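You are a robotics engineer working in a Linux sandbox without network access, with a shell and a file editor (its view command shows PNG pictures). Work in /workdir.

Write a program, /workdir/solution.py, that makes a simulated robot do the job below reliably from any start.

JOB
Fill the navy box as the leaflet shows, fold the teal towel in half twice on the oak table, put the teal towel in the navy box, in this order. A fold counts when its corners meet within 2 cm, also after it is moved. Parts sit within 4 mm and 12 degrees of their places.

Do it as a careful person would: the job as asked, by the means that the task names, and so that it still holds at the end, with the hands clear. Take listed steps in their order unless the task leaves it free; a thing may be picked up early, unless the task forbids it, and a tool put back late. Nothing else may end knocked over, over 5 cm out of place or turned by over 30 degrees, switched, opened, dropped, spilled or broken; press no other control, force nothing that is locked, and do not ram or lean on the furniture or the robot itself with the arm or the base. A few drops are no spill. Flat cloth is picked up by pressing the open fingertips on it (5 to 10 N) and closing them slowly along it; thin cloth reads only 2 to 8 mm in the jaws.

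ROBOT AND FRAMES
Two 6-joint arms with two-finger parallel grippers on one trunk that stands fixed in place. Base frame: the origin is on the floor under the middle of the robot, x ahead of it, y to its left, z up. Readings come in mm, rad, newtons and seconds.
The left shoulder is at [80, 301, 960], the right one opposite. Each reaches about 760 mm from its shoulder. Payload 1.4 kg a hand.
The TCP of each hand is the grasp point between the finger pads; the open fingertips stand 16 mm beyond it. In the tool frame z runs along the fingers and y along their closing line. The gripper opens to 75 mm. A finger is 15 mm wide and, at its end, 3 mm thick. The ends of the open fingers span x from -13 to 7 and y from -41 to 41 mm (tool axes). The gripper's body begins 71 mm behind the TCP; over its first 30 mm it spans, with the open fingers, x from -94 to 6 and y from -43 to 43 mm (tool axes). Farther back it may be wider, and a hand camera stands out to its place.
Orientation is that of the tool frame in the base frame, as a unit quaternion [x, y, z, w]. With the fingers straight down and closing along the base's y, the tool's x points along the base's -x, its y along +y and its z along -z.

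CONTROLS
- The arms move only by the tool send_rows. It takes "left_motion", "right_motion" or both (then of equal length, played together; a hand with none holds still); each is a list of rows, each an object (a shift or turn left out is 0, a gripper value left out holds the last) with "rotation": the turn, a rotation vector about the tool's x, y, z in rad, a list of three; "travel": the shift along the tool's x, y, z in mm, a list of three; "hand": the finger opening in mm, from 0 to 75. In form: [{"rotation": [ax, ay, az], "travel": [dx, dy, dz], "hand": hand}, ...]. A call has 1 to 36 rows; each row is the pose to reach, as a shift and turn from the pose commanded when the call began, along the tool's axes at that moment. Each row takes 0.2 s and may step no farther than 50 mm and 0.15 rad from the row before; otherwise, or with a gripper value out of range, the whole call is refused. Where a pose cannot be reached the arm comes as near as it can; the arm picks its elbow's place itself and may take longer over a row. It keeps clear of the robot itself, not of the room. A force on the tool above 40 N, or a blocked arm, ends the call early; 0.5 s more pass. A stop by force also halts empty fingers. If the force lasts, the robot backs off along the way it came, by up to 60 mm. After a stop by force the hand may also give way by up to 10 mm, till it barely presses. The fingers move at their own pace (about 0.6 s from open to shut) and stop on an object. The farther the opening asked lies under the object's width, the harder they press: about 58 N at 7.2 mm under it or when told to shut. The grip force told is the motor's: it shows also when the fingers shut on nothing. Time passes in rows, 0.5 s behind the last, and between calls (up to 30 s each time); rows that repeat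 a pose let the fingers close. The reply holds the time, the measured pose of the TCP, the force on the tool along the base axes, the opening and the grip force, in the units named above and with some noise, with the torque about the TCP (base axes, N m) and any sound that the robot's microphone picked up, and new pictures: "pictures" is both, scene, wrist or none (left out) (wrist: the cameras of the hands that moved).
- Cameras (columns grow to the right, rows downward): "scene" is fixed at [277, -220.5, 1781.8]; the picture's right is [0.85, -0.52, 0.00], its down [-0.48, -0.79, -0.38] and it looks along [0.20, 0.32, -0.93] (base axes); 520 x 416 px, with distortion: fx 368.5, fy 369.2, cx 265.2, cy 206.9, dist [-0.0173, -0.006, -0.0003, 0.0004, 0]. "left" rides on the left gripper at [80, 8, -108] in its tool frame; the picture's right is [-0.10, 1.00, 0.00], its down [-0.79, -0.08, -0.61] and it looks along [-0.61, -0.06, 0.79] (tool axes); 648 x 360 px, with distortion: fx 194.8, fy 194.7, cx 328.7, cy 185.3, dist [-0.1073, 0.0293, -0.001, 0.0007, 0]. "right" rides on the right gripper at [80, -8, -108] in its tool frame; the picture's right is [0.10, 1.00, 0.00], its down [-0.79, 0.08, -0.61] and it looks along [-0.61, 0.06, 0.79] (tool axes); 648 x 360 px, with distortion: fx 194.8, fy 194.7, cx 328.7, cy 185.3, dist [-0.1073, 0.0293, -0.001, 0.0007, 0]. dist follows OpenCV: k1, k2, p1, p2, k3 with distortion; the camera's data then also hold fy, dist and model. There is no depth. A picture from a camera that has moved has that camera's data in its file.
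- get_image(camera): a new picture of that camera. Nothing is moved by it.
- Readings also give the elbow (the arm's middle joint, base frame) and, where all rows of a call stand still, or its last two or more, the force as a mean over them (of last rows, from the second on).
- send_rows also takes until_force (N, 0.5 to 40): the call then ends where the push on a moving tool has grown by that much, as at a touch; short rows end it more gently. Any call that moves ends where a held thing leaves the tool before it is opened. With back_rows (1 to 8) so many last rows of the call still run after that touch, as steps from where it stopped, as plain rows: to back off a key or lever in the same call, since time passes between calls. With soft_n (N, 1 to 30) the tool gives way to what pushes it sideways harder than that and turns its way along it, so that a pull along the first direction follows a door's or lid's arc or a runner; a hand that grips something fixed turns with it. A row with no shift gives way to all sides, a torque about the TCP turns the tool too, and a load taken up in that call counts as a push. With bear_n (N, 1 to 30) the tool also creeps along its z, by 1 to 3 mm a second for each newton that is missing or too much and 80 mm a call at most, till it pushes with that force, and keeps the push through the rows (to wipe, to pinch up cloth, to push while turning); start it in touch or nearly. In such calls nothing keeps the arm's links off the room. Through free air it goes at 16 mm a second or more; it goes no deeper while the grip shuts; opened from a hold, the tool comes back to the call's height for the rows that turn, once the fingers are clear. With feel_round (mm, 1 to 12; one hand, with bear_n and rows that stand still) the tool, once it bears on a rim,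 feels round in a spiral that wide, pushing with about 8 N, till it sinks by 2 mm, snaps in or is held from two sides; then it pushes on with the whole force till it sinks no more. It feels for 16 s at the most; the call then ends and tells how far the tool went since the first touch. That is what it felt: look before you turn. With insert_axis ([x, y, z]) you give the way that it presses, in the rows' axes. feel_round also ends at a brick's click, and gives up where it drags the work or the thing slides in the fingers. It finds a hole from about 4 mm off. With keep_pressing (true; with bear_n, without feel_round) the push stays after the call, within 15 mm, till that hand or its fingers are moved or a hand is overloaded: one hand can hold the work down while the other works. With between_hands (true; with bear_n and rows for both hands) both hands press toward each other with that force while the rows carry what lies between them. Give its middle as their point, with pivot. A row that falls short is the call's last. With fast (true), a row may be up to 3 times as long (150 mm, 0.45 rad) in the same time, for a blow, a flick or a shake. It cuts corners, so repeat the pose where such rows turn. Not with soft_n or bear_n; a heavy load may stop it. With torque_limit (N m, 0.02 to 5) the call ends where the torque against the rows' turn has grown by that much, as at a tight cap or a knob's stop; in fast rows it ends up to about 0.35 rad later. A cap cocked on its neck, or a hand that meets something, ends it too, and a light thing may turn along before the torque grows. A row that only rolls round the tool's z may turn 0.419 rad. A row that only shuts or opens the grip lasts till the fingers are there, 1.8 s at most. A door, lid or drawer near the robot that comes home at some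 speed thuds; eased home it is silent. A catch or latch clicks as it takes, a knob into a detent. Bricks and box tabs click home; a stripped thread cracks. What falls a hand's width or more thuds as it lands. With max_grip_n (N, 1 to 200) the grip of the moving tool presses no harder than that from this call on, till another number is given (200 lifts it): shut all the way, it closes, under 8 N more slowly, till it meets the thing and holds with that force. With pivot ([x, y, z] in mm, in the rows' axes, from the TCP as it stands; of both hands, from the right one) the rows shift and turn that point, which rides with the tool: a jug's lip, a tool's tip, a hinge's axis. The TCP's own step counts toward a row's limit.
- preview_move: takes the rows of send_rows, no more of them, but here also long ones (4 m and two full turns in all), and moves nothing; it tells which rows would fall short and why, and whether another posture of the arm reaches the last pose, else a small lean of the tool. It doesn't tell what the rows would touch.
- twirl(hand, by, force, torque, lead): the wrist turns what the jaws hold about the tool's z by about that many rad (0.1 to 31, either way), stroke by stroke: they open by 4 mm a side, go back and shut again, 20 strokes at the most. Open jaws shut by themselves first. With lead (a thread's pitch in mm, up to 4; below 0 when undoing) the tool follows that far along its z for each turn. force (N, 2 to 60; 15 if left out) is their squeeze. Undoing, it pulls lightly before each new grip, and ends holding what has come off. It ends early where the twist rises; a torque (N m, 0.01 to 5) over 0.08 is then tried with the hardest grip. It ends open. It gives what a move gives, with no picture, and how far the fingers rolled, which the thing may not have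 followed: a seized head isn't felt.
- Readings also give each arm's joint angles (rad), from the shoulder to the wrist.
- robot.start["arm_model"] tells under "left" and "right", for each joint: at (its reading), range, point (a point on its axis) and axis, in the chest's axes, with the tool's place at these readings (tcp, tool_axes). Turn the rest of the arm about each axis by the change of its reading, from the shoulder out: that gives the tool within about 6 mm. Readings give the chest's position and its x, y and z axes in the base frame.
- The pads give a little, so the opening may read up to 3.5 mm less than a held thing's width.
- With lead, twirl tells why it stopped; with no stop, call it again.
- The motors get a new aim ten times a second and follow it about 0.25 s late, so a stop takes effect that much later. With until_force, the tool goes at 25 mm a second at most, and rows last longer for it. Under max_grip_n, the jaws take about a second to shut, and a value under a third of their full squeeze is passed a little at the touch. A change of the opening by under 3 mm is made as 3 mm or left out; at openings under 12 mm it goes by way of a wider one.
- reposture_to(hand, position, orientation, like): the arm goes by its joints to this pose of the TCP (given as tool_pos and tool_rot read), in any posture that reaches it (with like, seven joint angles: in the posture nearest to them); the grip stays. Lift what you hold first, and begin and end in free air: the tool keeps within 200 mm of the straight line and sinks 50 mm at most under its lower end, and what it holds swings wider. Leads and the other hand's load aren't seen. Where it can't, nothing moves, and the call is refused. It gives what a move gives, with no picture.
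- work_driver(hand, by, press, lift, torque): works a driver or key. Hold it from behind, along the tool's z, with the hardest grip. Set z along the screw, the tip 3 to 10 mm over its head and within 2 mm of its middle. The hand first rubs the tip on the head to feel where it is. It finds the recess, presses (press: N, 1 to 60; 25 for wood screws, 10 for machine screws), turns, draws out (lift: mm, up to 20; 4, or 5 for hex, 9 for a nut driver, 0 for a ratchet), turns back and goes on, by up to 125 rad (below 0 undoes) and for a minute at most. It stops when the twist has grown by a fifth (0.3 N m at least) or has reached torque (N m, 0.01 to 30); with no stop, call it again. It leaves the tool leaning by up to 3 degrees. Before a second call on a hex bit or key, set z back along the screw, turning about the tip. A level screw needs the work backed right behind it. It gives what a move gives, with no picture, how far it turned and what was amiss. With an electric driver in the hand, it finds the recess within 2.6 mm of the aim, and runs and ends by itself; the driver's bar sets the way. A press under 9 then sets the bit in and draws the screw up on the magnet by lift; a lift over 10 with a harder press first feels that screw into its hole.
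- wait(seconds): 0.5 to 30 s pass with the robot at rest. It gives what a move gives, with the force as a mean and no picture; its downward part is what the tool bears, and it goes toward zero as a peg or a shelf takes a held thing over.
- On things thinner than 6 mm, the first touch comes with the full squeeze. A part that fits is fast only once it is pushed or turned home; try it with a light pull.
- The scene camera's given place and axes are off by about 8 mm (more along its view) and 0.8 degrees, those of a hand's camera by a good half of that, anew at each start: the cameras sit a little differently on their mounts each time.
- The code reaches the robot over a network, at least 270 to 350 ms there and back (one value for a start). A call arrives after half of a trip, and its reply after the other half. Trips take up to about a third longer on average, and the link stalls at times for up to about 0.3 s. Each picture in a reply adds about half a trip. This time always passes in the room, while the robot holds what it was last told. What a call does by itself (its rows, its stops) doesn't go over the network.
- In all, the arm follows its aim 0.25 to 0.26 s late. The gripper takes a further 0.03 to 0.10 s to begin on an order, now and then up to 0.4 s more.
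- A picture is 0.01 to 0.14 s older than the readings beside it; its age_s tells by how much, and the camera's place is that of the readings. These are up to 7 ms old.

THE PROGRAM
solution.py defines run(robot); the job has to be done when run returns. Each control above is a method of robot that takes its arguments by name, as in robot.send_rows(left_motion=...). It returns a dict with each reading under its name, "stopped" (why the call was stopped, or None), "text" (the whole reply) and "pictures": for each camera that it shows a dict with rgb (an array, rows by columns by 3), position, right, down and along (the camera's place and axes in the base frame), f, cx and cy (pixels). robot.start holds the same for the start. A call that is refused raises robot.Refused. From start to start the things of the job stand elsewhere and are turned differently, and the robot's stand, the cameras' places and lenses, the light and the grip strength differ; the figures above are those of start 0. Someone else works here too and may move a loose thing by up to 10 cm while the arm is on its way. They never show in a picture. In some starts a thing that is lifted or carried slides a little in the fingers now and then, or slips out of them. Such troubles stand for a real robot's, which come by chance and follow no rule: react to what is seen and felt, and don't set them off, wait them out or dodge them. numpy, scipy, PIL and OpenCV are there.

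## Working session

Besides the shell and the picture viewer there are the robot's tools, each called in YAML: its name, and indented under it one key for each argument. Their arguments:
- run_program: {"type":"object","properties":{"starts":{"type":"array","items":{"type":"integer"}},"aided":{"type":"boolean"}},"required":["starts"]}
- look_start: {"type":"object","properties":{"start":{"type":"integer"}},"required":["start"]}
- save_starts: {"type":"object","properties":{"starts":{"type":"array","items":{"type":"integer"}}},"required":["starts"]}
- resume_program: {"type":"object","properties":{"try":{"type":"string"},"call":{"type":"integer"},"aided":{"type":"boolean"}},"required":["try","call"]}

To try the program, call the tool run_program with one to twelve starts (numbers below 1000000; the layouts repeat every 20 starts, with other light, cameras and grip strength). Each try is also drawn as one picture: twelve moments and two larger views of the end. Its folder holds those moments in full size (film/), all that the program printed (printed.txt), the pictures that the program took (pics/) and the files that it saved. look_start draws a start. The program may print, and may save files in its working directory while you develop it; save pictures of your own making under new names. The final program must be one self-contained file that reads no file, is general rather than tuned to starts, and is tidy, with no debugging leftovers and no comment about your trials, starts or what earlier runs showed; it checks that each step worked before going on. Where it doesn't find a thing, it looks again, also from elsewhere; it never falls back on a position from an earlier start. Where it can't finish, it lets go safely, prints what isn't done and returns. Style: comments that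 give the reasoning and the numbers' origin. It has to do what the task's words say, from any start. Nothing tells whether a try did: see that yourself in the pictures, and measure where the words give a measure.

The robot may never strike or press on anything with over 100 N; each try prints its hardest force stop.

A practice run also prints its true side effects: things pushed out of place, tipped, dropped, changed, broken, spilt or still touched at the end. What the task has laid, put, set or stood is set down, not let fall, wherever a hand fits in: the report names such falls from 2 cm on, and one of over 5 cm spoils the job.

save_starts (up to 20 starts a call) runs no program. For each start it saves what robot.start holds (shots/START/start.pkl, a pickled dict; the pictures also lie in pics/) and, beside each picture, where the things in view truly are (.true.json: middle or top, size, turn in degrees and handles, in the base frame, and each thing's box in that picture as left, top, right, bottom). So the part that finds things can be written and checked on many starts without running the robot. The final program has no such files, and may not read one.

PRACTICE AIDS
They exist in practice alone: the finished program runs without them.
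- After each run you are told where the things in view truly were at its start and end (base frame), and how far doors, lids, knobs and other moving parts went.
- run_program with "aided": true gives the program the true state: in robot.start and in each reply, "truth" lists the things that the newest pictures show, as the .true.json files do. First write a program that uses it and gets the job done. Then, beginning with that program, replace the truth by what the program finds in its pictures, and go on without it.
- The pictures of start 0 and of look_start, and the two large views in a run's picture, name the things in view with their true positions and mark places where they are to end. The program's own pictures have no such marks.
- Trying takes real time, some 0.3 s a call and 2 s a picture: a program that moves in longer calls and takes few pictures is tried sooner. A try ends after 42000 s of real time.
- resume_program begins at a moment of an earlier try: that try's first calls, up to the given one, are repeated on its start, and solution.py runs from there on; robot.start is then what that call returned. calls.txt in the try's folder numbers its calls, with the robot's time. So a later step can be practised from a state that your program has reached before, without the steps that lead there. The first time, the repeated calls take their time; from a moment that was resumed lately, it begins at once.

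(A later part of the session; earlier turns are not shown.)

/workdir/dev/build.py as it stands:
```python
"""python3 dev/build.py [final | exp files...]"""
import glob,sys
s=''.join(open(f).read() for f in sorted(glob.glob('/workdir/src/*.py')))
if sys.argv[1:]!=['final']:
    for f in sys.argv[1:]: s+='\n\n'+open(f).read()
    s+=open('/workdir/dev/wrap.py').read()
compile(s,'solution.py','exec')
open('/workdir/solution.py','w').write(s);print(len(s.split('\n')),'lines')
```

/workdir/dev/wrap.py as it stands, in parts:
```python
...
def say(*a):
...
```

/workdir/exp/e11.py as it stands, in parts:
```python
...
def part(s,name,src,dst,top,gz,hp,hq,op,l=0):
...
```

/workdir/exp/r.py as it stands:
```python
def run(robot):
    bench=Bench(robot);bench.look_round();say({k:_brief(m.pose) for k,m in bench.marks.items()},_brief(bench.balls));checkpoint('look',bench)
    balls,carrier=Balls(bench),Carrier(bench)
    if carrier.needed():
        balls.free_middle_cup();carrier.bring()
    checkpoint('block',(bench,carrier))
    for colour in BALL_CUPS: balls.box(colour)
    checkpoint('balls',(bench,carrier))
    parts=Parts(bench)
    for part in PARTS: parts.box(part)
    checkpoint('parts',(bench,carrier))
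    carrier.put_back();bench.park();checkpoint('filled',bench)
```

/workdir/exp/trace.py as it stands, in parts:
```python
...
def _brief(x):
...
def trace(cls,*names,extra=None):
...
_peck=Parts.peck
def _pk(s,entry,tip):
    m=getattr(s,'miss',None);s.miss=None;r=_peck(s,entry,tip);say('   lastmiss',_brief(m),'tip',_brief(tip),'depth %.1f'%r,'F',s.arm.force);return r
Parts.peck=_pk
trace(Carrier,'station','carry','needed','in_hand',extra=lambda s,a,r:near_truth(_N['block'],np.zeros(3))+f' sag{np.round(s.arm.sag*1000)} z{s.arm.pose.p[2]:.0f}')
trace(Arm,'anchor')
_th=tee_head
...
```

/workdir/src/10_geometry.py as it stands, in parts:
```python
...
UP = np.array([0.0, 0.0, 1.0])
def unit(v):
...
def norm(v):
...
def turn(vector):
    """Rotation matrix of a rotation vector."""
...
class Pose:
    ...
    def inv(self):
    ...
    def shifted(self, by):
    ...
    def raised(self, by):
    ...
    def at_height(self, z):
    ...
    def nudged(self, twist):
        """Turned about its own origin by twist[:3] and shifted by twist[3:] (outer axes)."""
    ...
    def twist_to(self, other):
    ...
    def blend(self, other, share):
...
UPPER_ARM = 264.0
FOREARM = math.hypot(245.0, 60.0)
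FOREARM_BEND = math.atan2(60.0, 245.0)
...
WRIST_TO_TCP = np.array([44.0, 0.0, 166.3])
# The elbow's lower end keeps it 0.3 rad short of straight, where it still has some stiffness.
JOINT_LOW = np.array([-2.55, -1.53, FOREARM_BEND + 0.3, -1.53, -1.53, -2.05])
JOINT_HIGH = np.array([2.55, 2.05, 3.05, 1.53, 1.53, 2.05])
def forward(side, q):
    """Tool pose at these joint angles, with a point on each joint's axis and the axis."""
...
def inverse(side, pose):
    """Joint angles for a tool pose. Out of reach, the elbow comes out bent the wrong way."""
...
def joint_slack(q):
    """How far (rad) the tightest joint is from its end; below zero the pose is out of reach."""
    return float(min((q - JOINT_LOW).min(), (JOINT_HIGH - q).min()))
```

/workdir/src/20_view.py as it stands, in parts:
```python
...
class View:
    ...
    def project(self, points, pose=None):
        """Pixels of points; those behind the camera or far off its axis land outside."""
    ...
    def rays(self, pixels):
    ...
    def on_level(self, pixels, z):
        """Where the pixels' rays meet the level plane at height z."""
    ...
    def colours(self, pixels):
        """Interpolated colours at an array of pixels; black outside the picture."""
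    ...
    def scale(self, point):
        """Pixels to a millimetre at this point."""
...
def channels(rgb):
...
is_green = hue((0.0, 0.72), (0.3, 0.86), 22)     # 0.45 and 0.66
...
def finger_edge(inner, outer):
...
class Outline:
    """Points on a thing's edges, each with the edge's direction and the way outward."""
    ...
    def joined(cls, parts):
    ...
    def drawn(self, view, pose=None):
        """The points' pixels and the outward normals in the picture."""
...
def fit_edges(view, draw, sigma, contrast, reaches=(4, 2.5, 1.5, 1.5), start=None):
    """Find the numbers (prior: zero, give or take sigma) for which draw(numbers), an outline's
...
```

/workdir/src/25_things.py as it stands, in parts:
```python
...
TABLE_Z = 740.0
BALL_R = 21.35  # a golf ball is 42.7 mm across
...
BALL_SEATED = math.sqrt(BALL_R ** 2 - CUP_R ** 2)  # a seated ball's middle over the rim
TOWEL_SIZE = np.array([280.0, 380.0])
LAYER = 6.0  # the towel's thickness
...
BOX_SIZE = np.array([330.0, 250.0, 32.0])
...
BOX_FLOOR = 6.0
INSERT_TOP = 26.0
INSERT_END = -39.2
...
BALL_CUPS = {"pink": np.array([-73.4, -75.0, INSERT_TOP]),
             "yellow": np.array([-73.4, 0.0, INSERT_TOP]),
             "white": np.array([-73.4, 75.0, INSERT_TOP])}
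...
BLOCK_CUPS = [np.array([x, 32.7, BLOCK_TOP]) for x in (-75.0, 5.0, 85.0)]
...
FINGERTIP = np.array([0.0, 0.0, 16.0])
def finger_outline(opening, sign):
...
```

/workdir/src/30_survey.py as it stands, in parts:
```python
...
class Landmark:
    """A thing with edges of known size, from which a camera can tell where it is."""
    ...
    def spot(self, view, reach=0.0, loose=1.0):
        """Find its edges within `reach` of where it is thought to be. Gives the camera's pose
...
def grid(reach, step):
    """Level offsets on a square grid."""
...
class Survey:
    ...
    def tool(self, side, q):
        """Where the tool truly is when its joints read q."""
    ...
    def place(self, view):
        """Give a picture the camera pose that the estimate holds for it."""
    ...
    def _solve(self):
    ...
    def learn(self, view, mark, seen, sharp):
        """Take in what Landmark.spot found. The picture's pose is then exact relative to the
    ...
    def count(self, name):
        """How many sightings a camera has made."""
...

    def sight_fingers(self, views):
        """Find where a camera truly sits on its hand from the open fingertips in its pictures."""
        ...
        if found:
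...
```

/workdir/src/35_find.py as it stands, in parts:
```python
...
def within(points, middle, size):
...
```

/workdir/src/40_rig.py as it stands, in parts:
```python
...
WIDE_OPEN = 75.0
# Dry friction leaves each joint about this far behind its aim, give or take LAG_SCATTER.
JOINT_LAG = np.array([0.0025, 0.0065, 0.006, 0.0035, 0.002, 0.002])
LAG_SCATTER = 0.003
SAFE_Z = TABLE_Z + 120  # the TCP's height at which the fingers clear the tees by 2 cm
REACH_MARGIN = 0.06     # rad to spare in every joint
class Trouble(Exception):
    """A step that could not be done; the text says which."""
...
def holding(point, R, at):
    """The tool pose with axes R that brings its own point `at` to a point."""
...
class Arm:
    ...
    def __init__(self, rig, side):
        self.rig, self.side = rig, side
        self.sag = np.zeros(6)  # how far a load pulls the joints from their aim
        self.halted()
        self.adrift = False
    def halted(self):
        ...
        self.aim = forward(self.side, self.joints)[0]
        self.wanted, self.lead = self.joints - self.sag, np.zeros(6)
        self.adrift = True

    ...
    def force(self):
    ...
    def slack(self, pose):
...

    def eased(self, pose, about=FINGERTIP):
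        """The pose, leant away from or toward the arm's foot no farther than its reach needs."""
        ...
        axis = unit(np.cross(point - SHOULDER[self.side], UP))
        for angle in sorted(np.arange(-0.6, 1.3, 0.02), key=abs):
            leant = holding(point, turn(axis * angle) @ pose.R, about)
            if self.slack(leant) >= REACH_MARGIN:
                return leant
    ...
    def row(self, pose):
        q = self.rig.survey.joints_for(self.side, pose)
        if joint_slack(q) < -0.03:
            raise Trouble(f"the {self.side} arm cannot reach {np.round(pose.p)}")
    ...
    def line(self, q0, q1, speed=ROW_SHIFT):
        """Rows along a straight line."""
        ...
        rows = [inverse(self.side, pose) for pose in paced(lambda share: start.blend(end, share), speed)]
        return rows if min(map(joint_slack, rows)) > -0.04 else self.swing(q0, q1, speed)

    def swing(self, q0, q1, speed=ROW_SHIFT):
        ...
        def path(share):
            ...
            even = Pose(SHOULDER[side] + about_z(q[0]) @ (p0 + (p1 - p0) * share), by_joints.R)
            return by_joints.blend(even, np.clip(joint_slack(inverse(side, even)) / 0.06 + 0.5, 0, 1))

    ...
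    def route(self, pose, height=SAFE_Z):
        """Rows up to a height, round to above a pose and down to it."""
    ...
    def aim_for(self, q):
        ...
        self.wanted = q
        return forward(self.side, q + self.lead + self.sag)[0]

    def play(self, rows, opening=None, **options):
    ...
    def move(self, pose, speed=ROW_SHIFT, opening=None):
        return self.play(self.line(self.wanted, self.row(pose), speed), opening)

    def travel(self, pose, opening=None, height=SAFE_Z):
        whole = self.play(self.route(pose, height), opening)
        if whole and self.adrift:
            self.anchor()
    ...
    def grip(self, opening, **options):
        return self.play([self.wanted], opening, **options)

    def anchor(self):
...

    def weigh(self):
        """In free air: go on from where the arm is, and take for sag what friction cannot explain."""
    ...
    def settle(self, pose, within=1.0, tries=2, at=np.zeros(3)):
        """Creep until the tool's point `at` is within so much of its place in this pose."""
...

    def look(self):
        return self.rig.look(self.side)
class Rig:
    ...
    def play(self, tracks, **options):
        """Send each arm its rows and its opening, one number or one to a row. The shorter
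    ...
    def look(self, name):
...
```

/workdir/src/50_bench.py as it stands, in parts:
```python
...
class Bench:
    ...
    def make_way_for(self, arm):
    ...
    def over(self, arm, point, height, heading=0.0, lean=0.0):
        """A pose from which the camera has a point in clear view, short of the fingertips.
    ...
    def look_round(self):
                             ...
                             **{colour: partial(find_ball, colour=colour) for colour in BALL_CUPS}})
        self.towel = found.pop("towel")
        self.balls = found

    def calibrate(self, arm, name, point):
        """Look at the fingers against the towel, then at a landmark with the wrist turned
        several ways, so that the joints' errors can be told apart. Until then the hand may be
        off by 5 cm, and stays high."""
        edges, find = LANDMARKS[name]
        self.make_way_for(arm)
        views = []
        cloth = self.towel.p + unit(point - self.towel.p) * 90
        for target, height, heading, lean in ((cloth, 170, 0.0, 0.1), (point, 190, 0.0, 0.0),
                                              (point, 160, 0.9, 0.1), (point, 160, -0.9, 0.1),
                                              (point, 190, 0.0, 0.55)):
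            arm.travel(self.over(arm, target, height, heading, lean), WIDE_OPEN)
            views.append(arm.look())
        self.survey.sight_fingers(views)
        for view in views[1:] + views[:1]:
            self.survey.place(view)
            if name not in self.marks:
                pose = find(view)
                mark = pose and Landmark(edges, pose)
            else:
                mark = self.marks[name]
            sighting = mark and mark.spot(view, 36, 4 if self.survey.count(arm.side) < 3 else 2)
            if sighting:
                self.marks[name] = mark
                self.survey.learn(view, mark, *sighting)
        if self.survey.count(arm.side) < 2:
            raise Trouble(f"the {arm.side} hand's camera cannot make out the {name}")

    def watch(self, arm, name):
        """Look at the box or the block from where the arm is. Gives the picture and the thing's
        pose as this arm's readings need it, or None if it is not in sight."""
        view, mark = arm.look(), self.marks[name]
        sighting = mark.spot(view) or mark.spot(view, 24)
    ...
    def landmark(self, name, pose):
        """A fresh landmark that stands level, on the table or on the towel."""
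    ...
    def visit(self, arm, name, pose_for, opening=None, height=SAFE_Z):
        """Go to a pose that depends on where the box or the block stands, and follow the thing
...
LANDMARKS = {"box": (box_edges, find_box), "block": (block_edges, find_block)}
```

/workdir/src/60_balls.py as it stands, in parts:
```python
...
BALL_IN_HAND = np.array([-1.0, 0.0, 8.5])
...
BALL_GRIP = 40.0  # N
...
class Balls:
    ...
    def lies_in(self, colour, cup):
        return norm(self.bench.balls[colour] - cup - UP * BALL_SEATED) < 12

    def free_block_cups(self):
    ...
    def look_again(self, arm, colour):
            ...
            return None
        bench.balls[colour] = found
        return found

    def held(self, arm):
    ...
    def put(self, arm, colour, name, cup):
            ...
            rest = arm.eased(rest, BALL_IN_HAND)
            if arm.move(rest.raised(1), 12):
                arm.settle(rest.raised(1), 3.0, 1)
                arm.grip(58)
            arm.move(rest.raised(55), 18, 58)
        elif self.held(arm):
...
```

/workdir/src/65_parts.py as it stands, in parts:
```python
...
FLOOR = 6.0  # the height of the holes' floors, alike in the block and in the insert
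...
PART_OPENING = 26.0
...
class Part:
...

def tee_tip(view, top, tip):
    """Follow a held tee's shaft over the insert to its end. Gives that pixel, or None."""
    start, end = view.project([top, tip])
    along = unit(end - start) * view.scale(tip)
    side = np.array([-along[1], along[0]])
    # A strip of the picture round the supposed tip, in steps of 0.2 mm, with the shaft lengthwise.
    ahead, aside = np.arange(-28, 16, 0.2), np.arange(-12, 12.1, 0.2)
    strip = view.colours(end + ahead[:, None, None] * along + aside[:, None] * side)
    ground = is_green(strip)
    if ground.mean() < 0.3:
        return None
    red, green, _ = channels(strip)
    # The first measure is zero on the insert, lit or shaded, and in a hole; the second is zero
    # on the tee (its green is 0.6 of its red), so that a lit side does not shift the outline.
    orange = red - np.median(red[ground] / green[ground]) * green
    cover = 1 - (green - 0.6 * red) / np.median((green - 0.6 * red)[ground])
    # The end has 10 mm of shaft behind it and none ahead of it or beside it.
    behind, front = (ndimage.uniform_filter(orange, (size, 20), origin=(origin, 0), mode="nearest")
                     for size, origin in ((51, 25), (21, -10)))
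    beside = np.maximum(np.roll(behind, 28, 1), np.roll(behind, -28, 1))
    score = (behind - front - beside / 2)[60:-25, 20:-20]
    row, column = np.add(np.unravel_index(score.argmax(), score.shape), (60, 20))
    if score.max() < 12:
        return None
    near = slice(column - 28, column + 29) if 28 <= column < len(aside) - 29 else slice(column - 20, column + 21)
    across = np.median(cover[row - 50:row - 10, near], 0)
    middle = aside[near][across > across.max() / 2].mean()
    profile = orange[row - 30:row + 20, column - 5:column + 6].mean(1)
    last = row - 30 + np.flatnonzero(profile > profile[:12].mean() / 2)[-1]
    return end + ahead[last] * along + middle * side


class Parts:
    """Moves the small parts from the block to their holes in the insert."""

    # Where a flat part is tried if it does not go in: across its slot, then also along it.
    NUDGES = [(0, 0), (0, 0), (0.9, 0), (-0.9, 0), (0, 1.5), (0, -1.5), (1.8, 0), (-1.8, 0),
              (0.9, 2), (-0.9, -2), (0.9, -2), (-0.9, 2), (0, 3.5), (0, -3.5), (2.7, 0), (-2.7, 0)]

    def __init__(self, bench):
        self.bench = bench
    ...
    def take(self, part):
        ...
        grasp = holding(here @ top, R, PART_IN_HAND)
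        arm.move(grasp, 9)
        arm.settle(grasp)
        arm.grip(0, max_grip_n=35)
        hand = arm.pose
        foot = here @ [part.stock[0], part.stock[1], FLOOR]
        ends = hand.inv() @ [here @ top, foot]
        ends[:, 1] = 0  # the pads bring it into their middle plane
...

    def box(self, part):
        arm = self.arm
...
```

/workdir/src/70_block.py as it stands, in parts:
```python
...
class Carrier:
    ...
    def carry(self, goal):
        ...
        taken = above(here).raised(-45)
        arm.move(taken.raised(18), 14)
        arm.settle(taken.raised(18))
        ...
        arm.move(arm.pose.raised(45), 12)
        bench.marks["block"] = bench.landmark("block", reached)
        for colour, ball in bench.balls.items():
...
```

View /workdir/view/a.png

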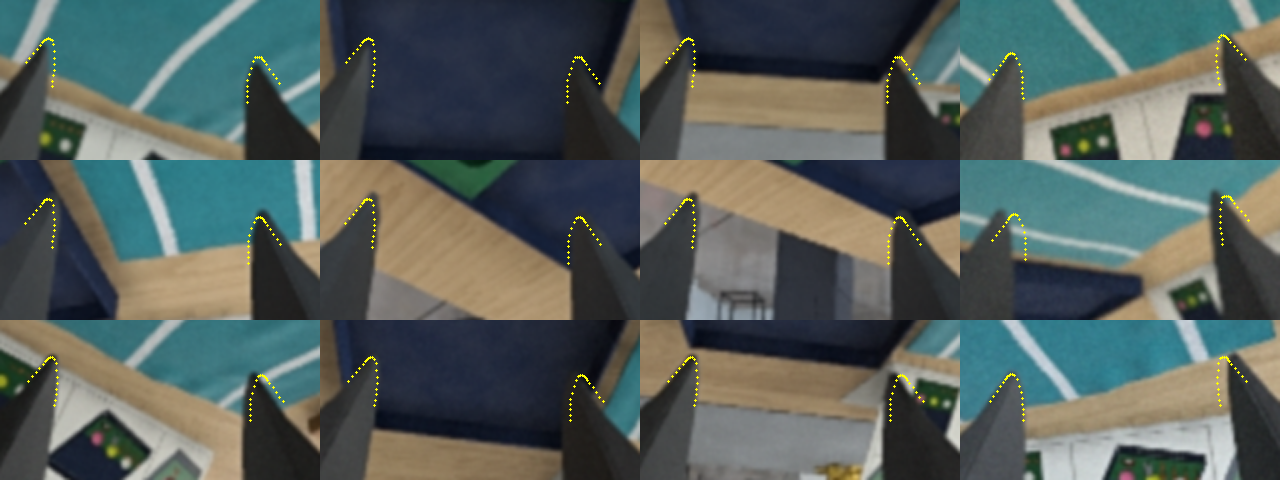

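```bash
cd /workdir && cat > dev/ed.py <<'E'
def sub(path,*pairs):
    s=open(path).read()
    for a,b in zip(pairs[::2],pairs[1::2]):
        assert s.count(a)==1,(path,s.count(a),a[:60]);s=s.replace(a,b)
    open(path,'w').write(s)
def between(path,a,b,new):
    s=open(path).read();i=s.index(a);j=s.index(b,i) if b else len(s)
    open(path,'w').write(s[:i]+new+s[j:])
E
cat > dev/x.py <<'E'
from ed import *
sub('src/10_geometry.py',
'''# The elbow's lower end keeps it 0.3 rad short of straight, where it still has some stiffness.
JOINT_LOW = np.array([-2.55, -1.53, FOREARM_BEND + 0.3, -1.53, -1.53, -2.05])''',
'''JOINT_LOW = np.array([-2.55, -1.53, 0.0, -1.53, -1.53, -2.05])''',
'''    """How far (rad) the tightest joint is from its end; below zero the pose is out of reach."""
    return float(min((q - JOINT_LOW).min(), (JOINT_HIGH - q).min()))''',
'''    """How far (rad) the tightest joint is from its end; below zero the pose is out of reach.
    The elbow is to stay 5 mm short of full stretch, and there 200 mm count as a radian."""
    bend = q[2] - FOREARM_BEND
    stretch = (UPPER_ARM + FOREARM) * bend * abs(bend) / 8
    return float(min((q - JOINT_LOW).min(), (JOINT_HIGH - q).min(), (stretch - 5) / 200))''')
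sub('src/40_rig.py',
'''# Dry friction leaves each joint about this far behind its aim, give or take LAG_SCATTER.''','''# Dry friction leaves a moving joint about this far behind its aim.''',
'LAG_SCATTER = 0.003\n','',
'''        self.sag = np.zeros(6)  # how far a load pulls the joints from their aim
''','',
'''        self.wanted, self.lead = self.joints - self.sag, np.zeros(6)
''','''        self.wanted, self.lead = self.joints, np.zeros(6)
        self.droop = np.zeros(6)  # the twist by which the aim must lie off to bear a load
''',
'joint_slack(q) < -0.03:','joint_slack(q) < -0.02:',
'min(map(joint_slack, rows)) > -0.04','min(map(joint_slack, rows)) > -0.022',
'/ 0.06 + 0.5, 0, 1)','/ 0.04 + 0.5, 0, 1)',
'forward(self.side, q + self.lead + self.sag)[0]','forward(self.side, q + self.lead)[0].nudged(self.droop)',
'''        return self.play(self.line(self.wanted, self.row(pose), speed), opening)
''','''        return self.play(self.line(self.wanted, self.row(self.eased(pose, margin=0.0)), speed), opening)
''',
'def eased(self, pose, about=FINGERTIP):','def eased(self, pose, about=FINGERTIP, margin=REACH_MARGIN):',
'self.slack(leant) >= REACH_MARGIN','self.slack(leant) >= margin',
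'np.arange(-0.6, 1.3, 0.02)','np.arange(-30, 65) * 0.02',
'''        whole = self.play(self.route(pose, height), opening)
''','''        self.droop = np.zeros(6)
        whole = self.play(self.route(pose, height), opening)
''',
'''        return self.play([self.wanted], opening, **options)
''','''        """Work the fingers. The lead is taken back, or the joints would creep on toward it."""
        self.lead = np.zeros(6)
        return self.play([self.wanted], opening, **options)
''')
between('src/40_rig.py','    def weigh(self)','    def look(self)','''    def settle(self, pose, within=1.0, tries=2):
        """In free air: creep until the TCP is within so much of its place."""
        for _ in range(tries):
            if norm(self.pose.p - pose.p) < within:
                return
            self.wanted = self.joints
            self.droop = forward(self.side, self.wanted + self.lead)[0].twist_to(self.aim)
            self.move(pose, 5)

    def approach(self, pose, speed, within=1.5):
        """Lower the open fingers round a thing. Tells whether they got there freely: closing on
        something that they stand on would wedge them with great force."""
        before = self.force
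        if not self.move(pose, speed) or self.force[2] - before[2] > 4 and self.pose.p[2] > pose.p[2] + 2:
            return False
        if norm(self.pose.p - pose.p) < 8:
            self.settle(pose, within)
        return norm(self.pose.p - pose.p) < 4.5

''')
between('src/50_bench.py','    def calibrate(','    def watch(','''    def calibrate(self, arm, name, point):
        """Look at a landmark with the wrist turned several ways, so that the joints' errors can
        be told apart; until then the hand may be off by 5 cm, and stays high. Then look at the
        fingers against the towel."""
        edges, find = LANDMARKS[name]
        self.make_way_for(arm)
        for height, heading, lean in ((190, 0.0, 0.0), (160, 0.9, 0.1), (160, -0.9, 0.1), (190, 0.0, 0.55)):
            arm.travel(self.over(arm, point, height, heading, lean), WIDE_OPEN)
            view = arm.look()
            pose = None if name in self.marks else find(view)
            mark = Landmark(edges, pose) if pose else self.marks.get(name)
            sighting = mark and mark.spot(view, 36, 4 if self.survey.count(arm.side) < 3 else 2)
            if sighting:
                self.marks[name] = mark
                self.survey.learn(view, mark, *sighting)
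        if self.survey.count(arm.side) < 2:
            raise Trouble(f"the {arm.side} hand's camera cannot make out the {name}")
        found, side = [], np.sign(point[1] - self.towel.p[1])
        for x, y, heading in ((-40, 80, 0.0), (-10, 60, 0.4), (-60, 100, -0.4), (20, 40, 0.0)):
            cloth = self.towel @ [x, y * side, 0]
            arm.travel(self.over(arm, cloth, 95, heading, 0.1), WIDE_OPEN, SAFE_Z - 30)
            view = arm.look()
            found += self.survey.sight_fingers(view)
            sighting = self.marks[name].spot(view, 16, 2)
            if sighting:
                self.survey.learn(view, self.marks[name], *sighting)
            if len(found) == 2:
                break
        if found:
            self.survey.shift_camera(arm.side, np.mean(found, 0))

''')
between('src/30_survey.py','    def sight_fingers(',None,'''    def sight_fingers(self, view):
        """How far the camera sits from its told place on the hand, judged by the open fingertips
        in a picture: a list with that shift, or an empty one."""
        told = self.mount[view.name]
        fingers = [finger_outline(view.opening, sign) for sign in (1, -1)]
        both, seen = Outline.joined(fingers), []
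        for finger in fingers:
            pixels, normals = finger.drawn(view, told)
            moved = pixels + grid(15, 1.0)[:, None, :2]
            step, fitting = finger_edge(view.colours(moved - normals * 1.2), view.colours(moved + normals * 1.2))
            seen.append(moved[(np.sqrt(step) * fitting).sum(1).argmax()])
        shift = least_squares(lambda by: (view.project(both.points, told.shifted(by))
                                          - np.vstack(seen)).ravel(), np.zeros(3)).x
        fit = fit_edges(view, lambda twist: both.drawn(view, told.nudged(twist)),
                        [0.007] * 3 + [8] * 3, finger_edge, (3, 2, 1.5), np.r_[0, 0, 0, shift])
        if fit.used.reshape(2, -1).sum(1).min() < 13:
            return []
        return [FINGERTIP - told @ (told.nudged(fit.values).inv() @ FINGERTIP)]

    def shift_camera(self, side, by):
        self.mount[side] = self.mount[side].shifted(by)
        self._solve()
''')
# balls
sub('src/50_bench.py','''        self.towel = found.pop("towel")
        self.balls = found
''','''        self.towel = found.pop("towel")
        self.balls = {colour: self.resting(ball, view.pose.p) for colour, ball in found.items()}

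    def resting(self, ball, eye):
        """A ball's distance is hard to see; so move it along the line of sight to where it rests."""
        height = TABLE_Z + BALL_R + LAYER * within(self.towel.inv() @ ball, 0, TOWEL_SIZE)
        if within(self.box.inv() @ ball, 0, BOX_SIZE[:2]):
            on_insert = (self.box.inv() @ ball)[0] < INSERT_END
            height = TABLE_Z + BALL_R + (INSERT_TOP if on_insert else BOX_FLOOR)
        for cup in [self.block @ cup for cup in BLOCK_CUPS] + [self.box @ cup for cup in BALL_CUPS.values()]:
            if norm((ball - cup)[:2]) < 22:
                height = cup[2] + BALL_SEATED
        return eye + (ball - eye) * (height - eye[2]) / (ball - eye)[2]
''')
sub('src/60_balls.py','''        bench.balls[colour] = found
        return found
''','''        bench.balls[colour] = bench.resting(found, view.pose.p)
        return bench.balls[colour]
''','''        return norm(self.bench.balls[colour] - cup - UP * BALL_SEATED) < 12
''','''        return norm((self.bench.balls[colour] - cup)[:2]) < 16
''','''        arm.move(grasp, 9)
        arm.settle(grasp, 2.0, 1)
        arm.grip(0, max_grip_n=BALL_GRIP)
        if self.held(arm) and arm.move(grasp.raised(30), 12) and self.held(arm):
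            return True
''','''        if arm.approach(arm.eased(grasp, BALL_IN_HAND, 0.0), 8, 2.0):
            arm.grip(0, max_grip_n=BALL_GRIP)
            if self.held(arm) and arm.move(grasp.raised(30), 12) and self.held(arm):
                return True
''','''            if arm.move(rest.raised(1), 12):
                arm.settle(rest.raised(1), 3.0, 1)
                arm.grip(58)
''','''            arm.play(arm.line(arm.wanted, arm.row(rest.raised(10)), 14)
                     + arm.line(arm.row(rest.raised(10)), arm.row(rest.raised(1)), 4))
            arm.grip(58)
''')
# block
between('src/70_block.py','        arm.move(taken.raised(18), 14)','        bench.marks["block"] = bench.landmark("block", reached)','''        arm.move(taken.raised(20), 14)
        arm.settle(taken.raised(20))
        if not arm.approach(taken, 5, 2.5):
            arm.move(taken.raised(45), 12)
            return
        arm.grip(0, max_grip_n=200)
        # It is carried just clear of the towel's edge, so that a slip does no harm.
        start, lift = bench.block, 68 if self.sweeps_a_ball(bench.block, goal) else 24
        hold = arm.pose.inv() @ here
        reached = start
        for share in (0, 0, 0.3, 0.65, 1):
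            pose = start.blend(goal, share).at_height(TABLE_Z + lift) @ hold.inv()
            if not (self.held() and arm.move(pose, 22 if share else 7, 0)):
                break
            reached = start.blend(goal, share)
            arm.settle(pose, 3.0, 1)
            hold = self.in_hand(hold)
        else:
            arm.move(goal.raised(7) @ hold.inv(), 6)
            arm.settle(goal.raised(7) @ hold.inv(), 3.0, 1)
        if self.held():
            # As the table takes the weight, the droop goes out of the arm. Wood on wood strikes
            # hard, so this is done at 12 mm a second.
            reached = bench.landmark("block", arm.pose @ hold).pose
            arm.droop = np.zeros(6)
            arm.play(arm.line(inverse(arm.side, arm.aim), arm.row(reached @ hold.inv()), 2.5), 0)
        arm.droop = np.zeros(6)
        arm.grip(self.OPENING)
        arm.move(arm.pose.raised(45), 12)
''')
# parts
between('src/65_parts.py','def tee_tip(','class Parts:','''def tee_tip(view, top, tip):
    """Follow a held tee's shaft over the insert to its end. Gives that pixel, or None."""
    start, end = view.project([top, tip])
    along = unit(end - start) * view.scale(tip)
    side = np.array([-along[1], along[0]])
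    # A strip of the picture round the supposed tip, in steps of 0.2 mm, with the shaft lengthwise.
    ahead, aside = np.arange(-26, 32, 0.2), np.arange(-14, 14.1, 0.2)
    strip = view.colours(end + ahead[:, None, None] * along + aside[:, None] * side)
    ground = is_green(strip)
    if ground.mean() < 0.3:
        return None
    red, green, _ = channels(strip)
    # The first measure is zero on the insert, lit or shaded, and in a hole; the second is zero
    # on the tee (its green is 0.6 of its red), so that a lit side does not shift the outline.
    orange = red - np.median(red[ground] / green[ground]) * green
    cover = 1 - (green - 0.6 * red) / np.median((green - 0.6 * red)[ground])
    # The end has 10 mm of shaft behind it and none ahead of it or beside it.
    behind, front = (ndimage.uniform_filter(orange, (size, 20), origin=(origin, 0), mode="nearest")
                     for size, origin in ((51, 25), (21, -10)))
    beside = np.maximum(np.roll(behind, 28, 1), np.roll(behind, -28, 1))
    score = (behind - front - beside)[60:-25, 28:-28]
    row, column = np.add(np.unravel_index(score.argmax(), score.shape), (60, 28))
    profile = orange[row - 30:row + 20, column - 5:column + 6].mean(1)
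    if score.max() < 12 or profile[-1] > profile[:12].mean() / 2:
        return None
    across = np.median(cover[row - 50:row - 10, column - 28:column + 29], 0)
    middle = aside[column - 28:column + 29][across > across.max() / 2].mean()
    last = row - 30 + np.flatnonzero(profile > profile[:12].mean() / 2)[-1]
    return end + ahead[last] * along + middle * side


def tip_in_hand(view, top, tip):
    """A tee swivels on its head between the pads. Gives its tip anew, in the tool's frame."""
    pixel = tee_tip(view, *(view.tool @ [top, tip]))
    if pixel is None:
        return tip
    ray, head = view.rays(pixel), view.tool @ top - view.pose.p
    beyond = math.sqrt(max(norm(tip - top) ** 2 - norm(np.cross(ray, head)) ** 2, 0))
    return view.tool.inv() @ (view.pose.p + ray * (ray @ head + beyond))


''')
between('src/65_parts.py','        arm.move(grasp, 9)','    def box(self, part)','''        if arm.approach(grasp, 8):
            ends = arm.pose.inv() @ (here @ [top, [part.stock[0], part.stock[1], FLOOR]])
            ends[:, 1] = 0  # the pads bring it into their middle plane
            arm.grip(0, max_grip_n=200)
            if (self.held(part) and arm.move(grasp.raised(18), 5) and arm.move(grasp.raised(35), 12)
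                    and self.held(part)):
                return ends
        arm.grip(PART_OPENING)
        arm.move(grasp.raised(35), 12)
        return None

    def insert(self, part, ends):
        """Find the hole by pecking: the part is lowered, and lifted again where it meets the
        insert, so that it is never dragged. Tells whether it went home."""
        bench, arm = self.bench, self.arm
        top, tip = ends

        def above(box):
            R = part.axes(arm, bench.block, box)[2]
            if R is None:
                raise Trouble("the box stands out of reach")
            return holding(box @ part.slot, box.R @ R, tip).raised(16)

        view, here = bench.visit(arm, "box", above, 0, TABLE_Z + 100 + part.length)
        if here is None:
            return False
        R = above(here).R
        if not part.flat:
            tip = tip_in_hand(view, top, tip)
        offset = np.zeros(3)  # where the hand lands, less where it is sent
        for across, along in self.NUDGES:
            if not self.held(part):
                return False
            askew = np.cross(R @ unit(tip - top), -UP)
            if not part.flat and norm(askew) > 0.025:
                R = arm.eased(holding(bench.box @ part.slot, turn(askew) @ R, tip), tip).R
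            nudge = np.array([across, along, 0]) * (1 if part.flat else 0.6)
            entry = holding(bench.box @ (part.slot + nudge) - offset, R, tip)
            if self.peck(entry, tip):
                return True
            view, here = bench.watch(arm, "box")
            if here is None:
                return False
            # The part now stands on the insert, so the picture tells exactly where its end is.
            landed = (view.tool @ tip - entry @ tip) * [1, 1, 0]
            offset = landed if norm(landed - offset) < 5 else offset
            pixel = None if part.flat else tee_tip(view, *(view.tool @ [top, tip]))
            end = view.tool @ tip if pixel is None else view.on_level(pixel, TABLE_Z + INSERT_TOP)
            tip = view.tool.inv() @ np.r_[end[:2], TABLE_Z + INSERT_TOP]
            self.miss = bench.box.inv() @ end - part.slot
        return False

    def peck(self, entry, tip):
        """Lower a part's tip through the entry, as long as it goes freely. Tells whether it is home.

        Friction and play leave the hand a millimetre or two off, according to the way each joint
        last moved. So every joint backs off first, and comes in the way that it will go down:
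        then each peck lands off by the same amount, which can be allowed for."""
        arm = self.arm
        high, low, deep = (arm.row(entry.raised(height)) for height in (14, 4, -5))
        back = low - np.where(deep >= high, 1, -1) * np.maximum(np.abs(low - high), 0.014)
        lift = arm.row(arm.pose.raised(max(0, (entry.raised(10) @ tip - arm.pose @ tip)[2])))
        rows = arm.line(arm.wanted, lift, 8) + [back, back] + arm.line(back, low, 6) + [low]
        arm.play(rows + arm.line(low, deep, 3))
        # It goes on in stages, as the wrist would buckle under a part that stands on the rim.
        for depth, further in ((5, 11), (11, INSERT_TOP - FLOOR)):
            if (entry @ tip - arm.pose @ tip)[2] < depth - 2.5 or arm.force[2] > 4.5:
                return False
            arm.move(entry.raised(-further), 4)
        return (entry @ tip - arm.pose @ tip)[2] > 14

''')
sub('exp/trace.py',"""r=_peck(s,entry,tip);say('   lastmiss',_brief(m),'tip',_brief(tip),'depth %.1f'%r,'F',s.arm.force)""","""r=_peck(s,entry,tip);say('   lastmiss',_brief(m),'tip',_brief(tip),r,'at',_brief(s.arm.pose@tip-entry@tip),'F',s.arm.force)""",
"sag{np.round(s.arm.sag*1000)}","droop{np.round(s.arm.droop[3:])}","trace(Arm,'anchor')","trace(Arm,'anchor');trace(Arm,'approach',extra=lambda s,a,r:f'{_brief(s.pose.p-a[0].p)} {s.force} droop{_brief(s.droop[3:])}')")
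E
python3 dev/x.py && python3 dev/t_plan.py | cut -c1-150 | tail -22
```

```text
0 True [ -75. -100.] 0 sweep False g 0.0 [np.float64(0.0), np.float64(0.0), np.float64(0.0), np.float64(0.0), np.float64(0.0), np.float64(0.0)] [np.fl
1 True [ -75. -100.] -20 sweep False g 0.0 [np.float64(0.0), np.float64(0.0), np.float64(0.1), np.float64(0.2), np.float64(0.3), np.float64(0.4)] [np.
2 True [ -25. -100.] 0 sweep False g 0.0 [np.float64(0.0), np.float64(0.0), np.float64(0.0), np.float64(0.0), np.float64(0.0), np.float64(0.0)] [np.fl
3 True [ -50. -100.] 0 sweep False g 0.0 [np.float64(0.0), np.float64(0.0), np.float64(0.0), np.float64(0.0), np.float64(0.1), np.float64(0.1)] [np.fl
4 True [ -25. -100.] 0 sweep False g 0.0 [np.float64(0.0), np.float64(0.0), np.float64(0.0), np.float64(0.0), np.float64(0.0), np.float64(0.0)] [np.fl
5 True [ -75. -100.] 0 sweep False g 0.3 [np.float64(0.0), np.float64(0.0), np.float64(0.0), np.float64(0.0), np.float64(0.0), np.float64(0.1)] [np.fl
6 True [-75. -75.] 0 sweep False g 0.1 [np.float64(0.0), np.float64(0.0), np.float64(0.0), np.float64(0.0), np.float64(0.0), np.float64(0.0)] [np.floa
7 False [-63. 302.] 2 sweep False g 0.0 [np.float64(0.0), np.float64(0.0), np.float64(0.0), np.float64(0.0), np.float64(0.4), np.float64(0.6)] [np.flo
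8 True [ -75. -100.] -20 sweep False g 0.1 [np.float64(0.0), np.float64(0.0), np.float64(0.0), np.float64(0.0), np.float64(0.1), np.float64(0.2)] [np.
9 True [ -50. -100.] 0 sweep False g 0.0 [np.float64(0.0), np.float64(0.0), np.float64(0.0), np.float64(0.0), np.float64(0.0), np.float64(0.2)] [np.fl
10 True [ -75. -100.] -20 sweep False g 0.3 [np.float64(0.0), np.float64(0.0), np.float64(0.0), np.float64(0.0), np.float64(0.2), np.float64(0.6)] [np
11 True [ -25. -100.] 0 sweep False g 0.0 [np.float64(0.0), np.float64(0.0), np.float64(0.0), np.float64(0.0), np.float64(0.0), np.float64(0.0)] [np.f
12 True [ -75. -100.] 0 sweep False g 0.0 [np.float64(0.0), np.float64(0.0), np.float64(0.0), np.float64(0.0), np.float64(0.0), np.float64(0.2)] [np.f
13 True [-75. -50.] -20 sweep False g 0.2 [np.float64(0.0), np.float64(0.1), np.float64(0.2), np.float64(0.3), np.float64(0.4), np.float64(0.8)] [np.f
14 True [ -75. -100.] 0 sweep False g 0.0 [np.float64(0.0), np.float64(0.0), np.float64(0.0), np.float64(0.0), np.float64(0.1), np.float64(0.1)] [np.f
15 True [ -75. -100.] 0 sweep False g 0.0 [np.float64(0.0), np.float64(0.0), np.float64(0.0), np.float64(0.0), np.float64(0.0), np.float64(0.2)] [np.f
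16 True [ -50. -100.] 0 sweep False g 0.0 [np.float64(0.0), np.float64(0.0), np.float64(0.0), np.float64(0.0), np.float64(0.0), np.float64(0.0)] [np.f
17 True [-75. -50.] -20 sweep False g 0.2 [np.float64(0.0), np.float64(0.1), np.float64(0.2), np.float64(0.3), np.float64(0.5), np.float64(0.8)] [np.f
18 True [-50. -50.] 0 sweep False g 0.0 [np.float64(0.0), np.float64(0.0), np.float64(0.0), np.float64(0.0), np.float64(0.0), np.float64(0.0)] [np.flo
19 True [ -75. -100.] 0 sweep False g 0.0 [np.float64(0.0), np.float64(0.0), np.float64(0.0), np.float64(0.0), np.float64(0.0), np.float64(0.0)] [np.f
```

```bash
cd /workdir && python3 dev/build.py exp/trace.py exp/r.py && cat > dev/rep.py <<'E'
"""python3 dev/rep.py run: brief report per start"""
import sys,glob,re
for d in sorted(glob.glob(f'/workdir/runs/{sys.argv[1]}*')):
    T=open(d+'/out.txt').read().split('\n');o=[]
    for l in T:
        n=l[1:].split(' ')[0]
        if 'sight_fingers' in l: o.append('f'+l.split('-> ')[1].strip().replace(' ',''))
        elif 'lastmiss' in l: o.append('+' if 'True' in l else f'\n   {l[:130]}')
        elif '  ! ' in l: o.append(f'\n   {l[:110]}')
        elif 'approach' in l and 'False' in l: o.append(f'\n   {l[:130]}')
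        elif ('Balls.pick' in l or 'Parts.' in l) and ('False' in l or '> None' in l): o.append(f'\n   {l[:90]}')
        elif 'Carrier.carry' in l: o.append('carry')
        elif 'Balls.put' in l: o.append('b')
        elif 'Bench.search' in l: o.append('S'+n)
        elif 'Trouble' in l and 'raise' not in l or 'Error' in l or l.startswith('NOTE') or '] NOTE' in l: o.append('\n   '+l[:160])
        elif 'checkpoint' in l: o.append(l.split()[-1]+'@'+n)
    print(d.split('/')[-1],' '.join(o))
E
```

```text
1843 lines
```

run_program:
  starts: [1,5,13,17]
  aided: true

```text
start 1: the program ran to its end; ended at 376 s after 203 calls; force stops 0; side effects: none; picture: runs/028_start1/film.png
truly, at the start (base frame, mm): white gift ball middle [305.0, 432.0, 761.0], turned 110.0 degrees; yellow gift ball middle [629.0, 479.0, 761.0], turned 8.0 degrees; pink gift ball middle [480.0, 465.0, 773.0], turned -180.0 degrees; orange golf tee middle [369.0, 395.0, 781.0], turned -90.0 degrees; orange golf tee middle [404.0, 396.0, 781.0], turned -90.0 degrees; orange golf tee middle [440.0, 396.0, 781.0], turned -90.0 degrees; orange golf tee middle [476.0, 396.0, 781.0], turned -90.0 degrees; silver pitch repairer middle [524.0, 395.0, 782.0], turned -90.0 degrees; red ball marker middle [574.0, 395.0, 766.0], turned -90.0 degrees; teal towel middle [525.0, 139.0, 743.0], its own corners [[379.0, 335.0, 743.0], [383.0, -45.0, 743.0], [662.0, -53.0, 743.0], [658.0, 328.0, 745.0]], 100% lying open; oak table top [640.0, 100.0, 740.0], turned -90.0 degrees; navy box top [561.0, -235.0, 746.0], turned -90.0 degrees; navy box middle [500.0, -235.0, 757.0], turned -90.0 degrees; wooden stock block middle [475.0, 432.0, 751.0], turned -90.0 degrees
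truly, at the end (base frame, mm): white gift ball middle [427.0, -160.0, 777.0], turned 89.0 degrees; yellow gift ball middle [427.0, -235.0, 777.0], turned -23.0 degrees; pink gift ball middle [427.0, -310.0, 777.0], turned 79.0 degrees; orange golf tee middle [367.0, -131.0, 781.0], turned -130.0 degrees; orange golf tee middle [369.0, -162.0, 781.0], turned -143.0 degrees; orange golf tee middle [369.0, -193.0, 781.0], turned -132.0 degrees; orange golf tee middle [426.0, 1.0, 791.0], turned -94.0 degrees; silver pitch repairer middle [481.0, -10.0, 787.0], turned -109.0 degrees; red ball marker middle [529.0, -26.0, 771.0], turned -110.0 degrees; teal towel middle [525.0, 139.0, 743.0], its own corners [[379.0, 335.0, 743.0], [383.0, -46.0, 743.0], [662.0, -53.0, 743.0], [658.0, 328.0, 745.0]], 100% lying open; oak table top [640.0, 100.0, 740.0], turned -90.0 degrees; navy box top [561.0, -235.0, 746.0], turned -90.0 degrees; wooden stock block middle [448.0, 41.0, 756.0], turned -109.0 degrees; navy box middle [500.0, -235.0, 757.0], turned -90.0 degrees; leaflet middle [827.0, 88.0, 873.0], turned -95.0 degrees
Traceback (most recent call last):
  File "solution.py", line 1840, in run
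    try: _real_run(_REC)
         ~~~~~~~~~^^^^^^
  File "solution.py", line 1788, in run
    for part in PARTS: parts.box(part)
                       ~~~~~~~~~^^^^^^
  File "solution.py", line 1581, in box
    raise Trouble(f"the {part.name} is not in its place")
<run_path>.Trouble: the tee 4 is not in its place

start 5: the program ran to its end; ended at 497 s after 265 calls; force stops 0; side effects: none; picture: runs/028_start5/film.png
truly, at the start (base frame, mm): white gift ball middle [637.0, 289.0, 761.0], turned -104.0 degrees; yellow gift ball middle [678.0, 412.0, 761.0], turned -31.0 degrees; pink gift ball middle [405.0, 460.0, 761.0], turned -106.0 degrees; orange golf tee middle [369.0, 295.0, 781.0], turned -90.0 degrees; orange golf tee middle [404.0, 296.0, 781.0], turned -90.0 degrees; orange golf tee middle [440.0, 296.0, 781.0], turned -90.0 degrees; orange golf tee middle [476.0, 296.0, 781.0], turned -90.0 degrees; silver pitch repairer middle [524.0, 295.0, 782.0], turned -90.0 degrees; red ball marker middle [574.0, 295.0, 766.0], turned -90.0 degrees; teal towel middle [528.0, 9.0, 743.0], its own corners [[384.0, 207.0, 743.0], [385.0, -174.0, 743.0], [663.0, -184.0, 743.0], [662.0, 197.0, 745.0]], 100% lying open; oak table top [640.0, 0.0, 740.0], turned -90.0 degrees; navy box top [561.0, -335.0, 746.0], turned -90.0 degrees; wooden stock block middle [475.0, 332.0, 751.0], turned -90.0 degrees; navy box middle [500.0, -335.0, 757.0], turned -90.0 degrees
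truly, at the end (base frame, mm): white gift ball middle [427.0, -260.0, 777.0], turned 72.0 degrees; yellow gift ball middle [427.0, -335.0, 777.0], turned -173.0 degrees; pink gift ball middle [427.0, -410.0, 777.0], turned 96.0 degrees; orange golf tee middle [368.0, -232.0, 781.0], turned -106.0 degrees; orange golf tee middle [369.0, -262.0, 781.0], turned -110.0 degrees; orange golf tee middle [369.0, -294.0, 781.0], turned -113.0 degrees; orange golf tee middle [369.0, -325.0, 781.0], turned -120.0 degrees; silver pitch repairer middle [367.0, -367.0, 782.0], turned -90.0 degrees; red ball marker middle [368.0, -421.0, 766.0], turned -90.0 degrees; teal towel middle [528.0, 8.0, 743.0], its own corners [[384.0, 207.0, 743.0], [385.0, -174.0, 743.0], [663.0, -184.0, 743.0], [662.0, 197.0, 745.0]], 100% lying open; oak table top [640.0, 0.0, 740.0], turned -90.0 degrees; navy box top [561.0, -335.0, 746.0], turned -90.0 degrees; navy box middle [500.0, -335.0, 757.0], turned -90.0 degrees; wooden stock block middle [472.0, 332.0, 751.0], turned -90.0 degrees

start 13: the program ran to its end; ended at 466 s after 249 calls; force stops 0; side effects: none; picture: runs/028_start13/film.png
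truly, at the start (base frame, mm): white gift ball middle [630.0, 428.0, 761.0], turned -135.0 degrees; yellow gift ball middle [341.0, 489.0, 761.0], turned 105.0 degrees; pink gift ball middle [379.0, 405.0, 773.0], turned -93.0 degrees; orange golf tee middle [344.0, 337.0, 781.0], turned -93.0 degrees; orange golf tee middle [379.0, 336.0, 781.0], turned -93.0 degrees; orange golf tee middle [415.0, 334.0, 781.0], turned -93.0 degrees; orange golf tee middle [451.0, 332.0, 781.0], turned -93.0 degrees; silver pitch repairer middle [499.0, 329.0, 782.0], turned -93.0 degrees; red ball marker middle [549.0, 326.0, 766.0], turned -93.0 degrees; teal towel middle [563.0, 71.0, 743.0], its own corners [[404.0, 256.0, 743.0], [435.0, -123.0, 743.0], [713.0, -110.0, 743.0], [682.0, 269.0, 745.0]], 100% lying open; oak table top [640.0, 50.0, 740.0], turned -90.0 degrees; navy box top [561.0, -285.0, 746.0], turned -90.0 degrees; navy box middle [500.0, -285.0, 757.0], turned -90.0 degrees; wooden stock block middle [452.0, 369.0, 751.0], turned -93.0 degrees
truly, at the end (base frame, mm): white gift ball middle [427.0, -210.0, 777.0], turned -134.0 degrees; yellow gift ball middle [427.0, -285.0, 777.0], turned 67.0 degrees; pink gift ball middle [427.0, -360.0, 777.0], turned -162.0 degrees; orange golf tee middle [367.0, -183.0, 781.0], turned -138.0 degrees; orange golf tee middle [369.0, -212.0, 781.0], turned -137.0 degrees; orange golf tee middle [367.0, -244.0, 781.0], turned -138.0 degrees; orange golf tee middle [369.0, -274.0, 781.0], turned -150.0 degrees; silver pitch repairer middle [368.0, -317.0, 782.0], turned -90.0 degrees; red ball marker middle [368.0, -372.0, 766.0], turned 90.0 degrees; teal towel middle [563.0, 70.0, 743.0], its own corners [[404.0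, 256.0, 743.0], [435.0, -123.0, 743.0], [713.0, -110.0, 743.0], [682.0, 269.0, 745.0]], 100% lying open; oak table top [640.0, 50.0, 740.0], turned -90.0 degrees; navy box top [561.0, -285.0, 746.0], turned -90.0 degrees; wooden stock block middle [449.0, 365.0, 751.0], turned -93.0 degrees; navy box middle [500.0, -285.0, 757.0], turned -90.0 degrees

start 17: the program ran to its end; ended at 561 s after 279 calls; force stops 0; side effects: giftset marker is still touched; picture: runs/028_start17/film.png
truly, at the start (base frame, mm): white gift ball middle [365.0, 292.0, 761.0], turned -100.0 degrees; yellow gift ball middle [588.0, 487.0, 761.0], turned 61.0 degrees; pink gift ball middle [456.0, 528.0, 761.0], turned -142.0 degrees; orange golf tee middle [443.0, 314.0, 781.0], turned -85.0 degrees; orange golf tee middle [478.0, 318.0, 781.0], turned -85.0 degrees; orange golf tee middle [513.0, 321.0, 781.0], turned -85.0 degrees; orange golf tee middle [549.0, 324.0, 781.0], turned -85.0 degrees; silver pitch repairer middle [597.0, 327.0, 782.0], turned -85.0 degrees; red ball marker middle [647.0, 332.0, 766.0], turned -85.0 degrees; teal towel middle [576.0, 66.0, 743.0], its own corners [[437.0, 267.0, 743.0], [429.0, -113.0, 743.0], [706.0, -129.0, 743.0], [714.0, 251.0, 745.0]], 100% lying open; oak table top [690.0, 50.0, 740.0], turned -90.0 degrees; navy box top [611.0, -285.0, 746.0], turned -90.0 degrees; navy box middle [550.0, -285.0, 757.0], turned -90.0 degrees; wooden stock block middle [545.0, 360.0, 751.0], turned -85.0 degrees
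truly, at the end (base frame, mm): white gift ball middle [477.0, -210.0, 777.0], turned -124.0 degrees; yellow gift ball middle [477.0, -285.0, 777.0], turned 15.0 degrees; pink gift ball middle [477.0, -360.0, 777.0], turned 141.0 degrees; orange golf tee middle [419.0, -180.0, 781.0], turned -158.0 degrees; orange golf tee middle [419.0, -213.0, 781.0], turned -174.0 degrees; orange golf tee middle [419.0, -243.0, 781.0], turned -158.0 degrees; orange golf tee middle [417.0, -274.0, 781.0], turned -157.0 degrees; silver pitch repairer middle [418.0, -317.0, 782.0], turned -90.0 degrees; red ball marker middle [199.0, -521.0, 941.0], turned 124.0 degrees; teal towel middle [576.0, 66.0, 743.0], its own corners [[437.0, 267.0, 743.0], [428.0, -113.0, 743.0], [706.0, -129.0, 743.0], [714.0, 251.0, 745.0]], 100% lying open; oak table top [690.0, 50.0, 740.0], turned -90.0 degrees; navy box top [611.0, -285.0, 746.0], turned -90.0 degrees; navy box middle [550.0, -285.0, 757.0], turned -90.0 degrees
rief(a),'->',_brief(r),extra(self,a,r) if extra else '');return r
  File "solution.py", line 1522, in insert
    view, here = bench.visit(arm, "box", above, 0, TABLE_Z + 100 + part.length)
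                 ~~~~~~~~~~~^^^^^^^^^^^^^^^^^^^^^^^^^^^^^^^^^^^^^^^^^^^^^^^^^^^
  File "solution.py", line 1204, in visit
    raise Trouble(f"lost sight of the {name}")
<run_path>.Trouble: lost sight of the box
```

```bash
cd /workdir && python3 dev/rep.py 028
```

```text
028_start1 S2 f([4.0,-4.6,-2.6]) f([4.1,-4.7,-2.9]) f() f() f([4.8,5.0,-7.5]) f([4.7,5.0,-7.6]) S34 look@34 b carry block@74 b b b b b balls@145 
   [148 283] Arm.approach (P[331.7  48.  820.9]y-128.5,8) -> False [1.3, -5.2, 13.3] [1.1 0.4 8.5] droop[0.0, 0.0, 0.0] 
   [150 286] Parts.take (tee 1) -> None w26.4 
   [159 301]    lastmiss None tip [1.2, -1.8, 68.6] False at [-0.6, 0.1, -0.5] F [-1.4 -0.8  7.3] + + + 
   [196 368]   ! stopped in row 5 (right hand): the held thing left the tool; the commanded pose is now the measu 
   [198 371] Parts.take (tee 4) -> None w26.1 
   [201 373] Parts.take (tee 4) -> None w26.1 
   [203 375] Parts.take (tee 4) -> None w26.1 
   <run_path>.Trouble: the tee 4 is not in its place
028_start13 S2 f() f([0.5,1.7,3.1]) f([0.5,1.7,3.0]) f([-1.8,-0.0,3.2]) f() f() f([-1.8,-0.1,3.0]) S36 look@36 carry block@62 b b b b b balls@133 
   [144 276]    lastmiss None tip [-2.6, 7.6, 69.5] False at [-0.1, -0.6, -1.3] F [0.  0.7 5.5] + + + + 
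   [198 377]    lastmiss None tip [27.5, 0.0, 63.7] False at [-0.3, -1.1, -0.3] F [-0.5 -0.7  7. ] + + parts@219 carry filled@249
028_start17 S2 f([2.3,0.6,-7.1]) f([2.2,0.6,-7.2]) f() f() f() f([-3.6,-1.6,5.4]) S34 look@34 carry block@61 b b b 
   [111 216] Arm.approach (P[468.9 103.1 786.7]y-136.1,8,2.00) -> False [0.9, 1.9, 5.0] [0.9 0.8 5.1] droop[0.0, 0.0, 0.0] 
   [112 218] Balls.pick (right,yellow) -> False  
   [119 226] Arm.approach (P[470.9 103.2 786.7]y-135.4,8,2.00) -> False [1.5, 1.3, 4.2] [-2.5 -2.   4.2] droop[-0.3, -1.9, -9.4] 
   [120 228] Balls.pick (right,yellow) -> False  b b 
   [156 290] Balls.pick (right,white) -> False  
   [159 301] Balls.pick (left,white) -> False  
   [162 312] Balls.pick (right,white) -> False  
   [165 322] Balls.pick (left,white) -> False  b balls@181 
   [190 372]    lastmiss None tip [7.1, 7.3, 66.6] False at [-0.6, -0.6, -1.8] F [0.8 0.4 6. ] + + 
   [222 430]    lastmiss None tip [16.7, 1.9, 63.1] False at [-2.2, -0.9, -1.2] F [ 0.2 -0.6  4.1] + + + S267 S271 S275 S279 
   <run_path>.Trouble: lost sight of the box
028_start5 S2 f([7.4,-1.8,-9.2]) f([7.5,-1.8,-9.3]) f() f() f() f([3.8,2.3,3.5]) S34 look@34 carry block@61 b b 
   [96 186] Arm.approach (P[678.8 412.9 767.6]y-170.2,8,2.00) -> False [1.1, 1.1, 5.0] [-4.9 -1.   0.6] droop[1.5, 1.6, 4.2] 
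   [97 187] Balls.pick (left,yellow) -> False  b b b b balls@155 + + + + + + parts@235 carry filled@265
```

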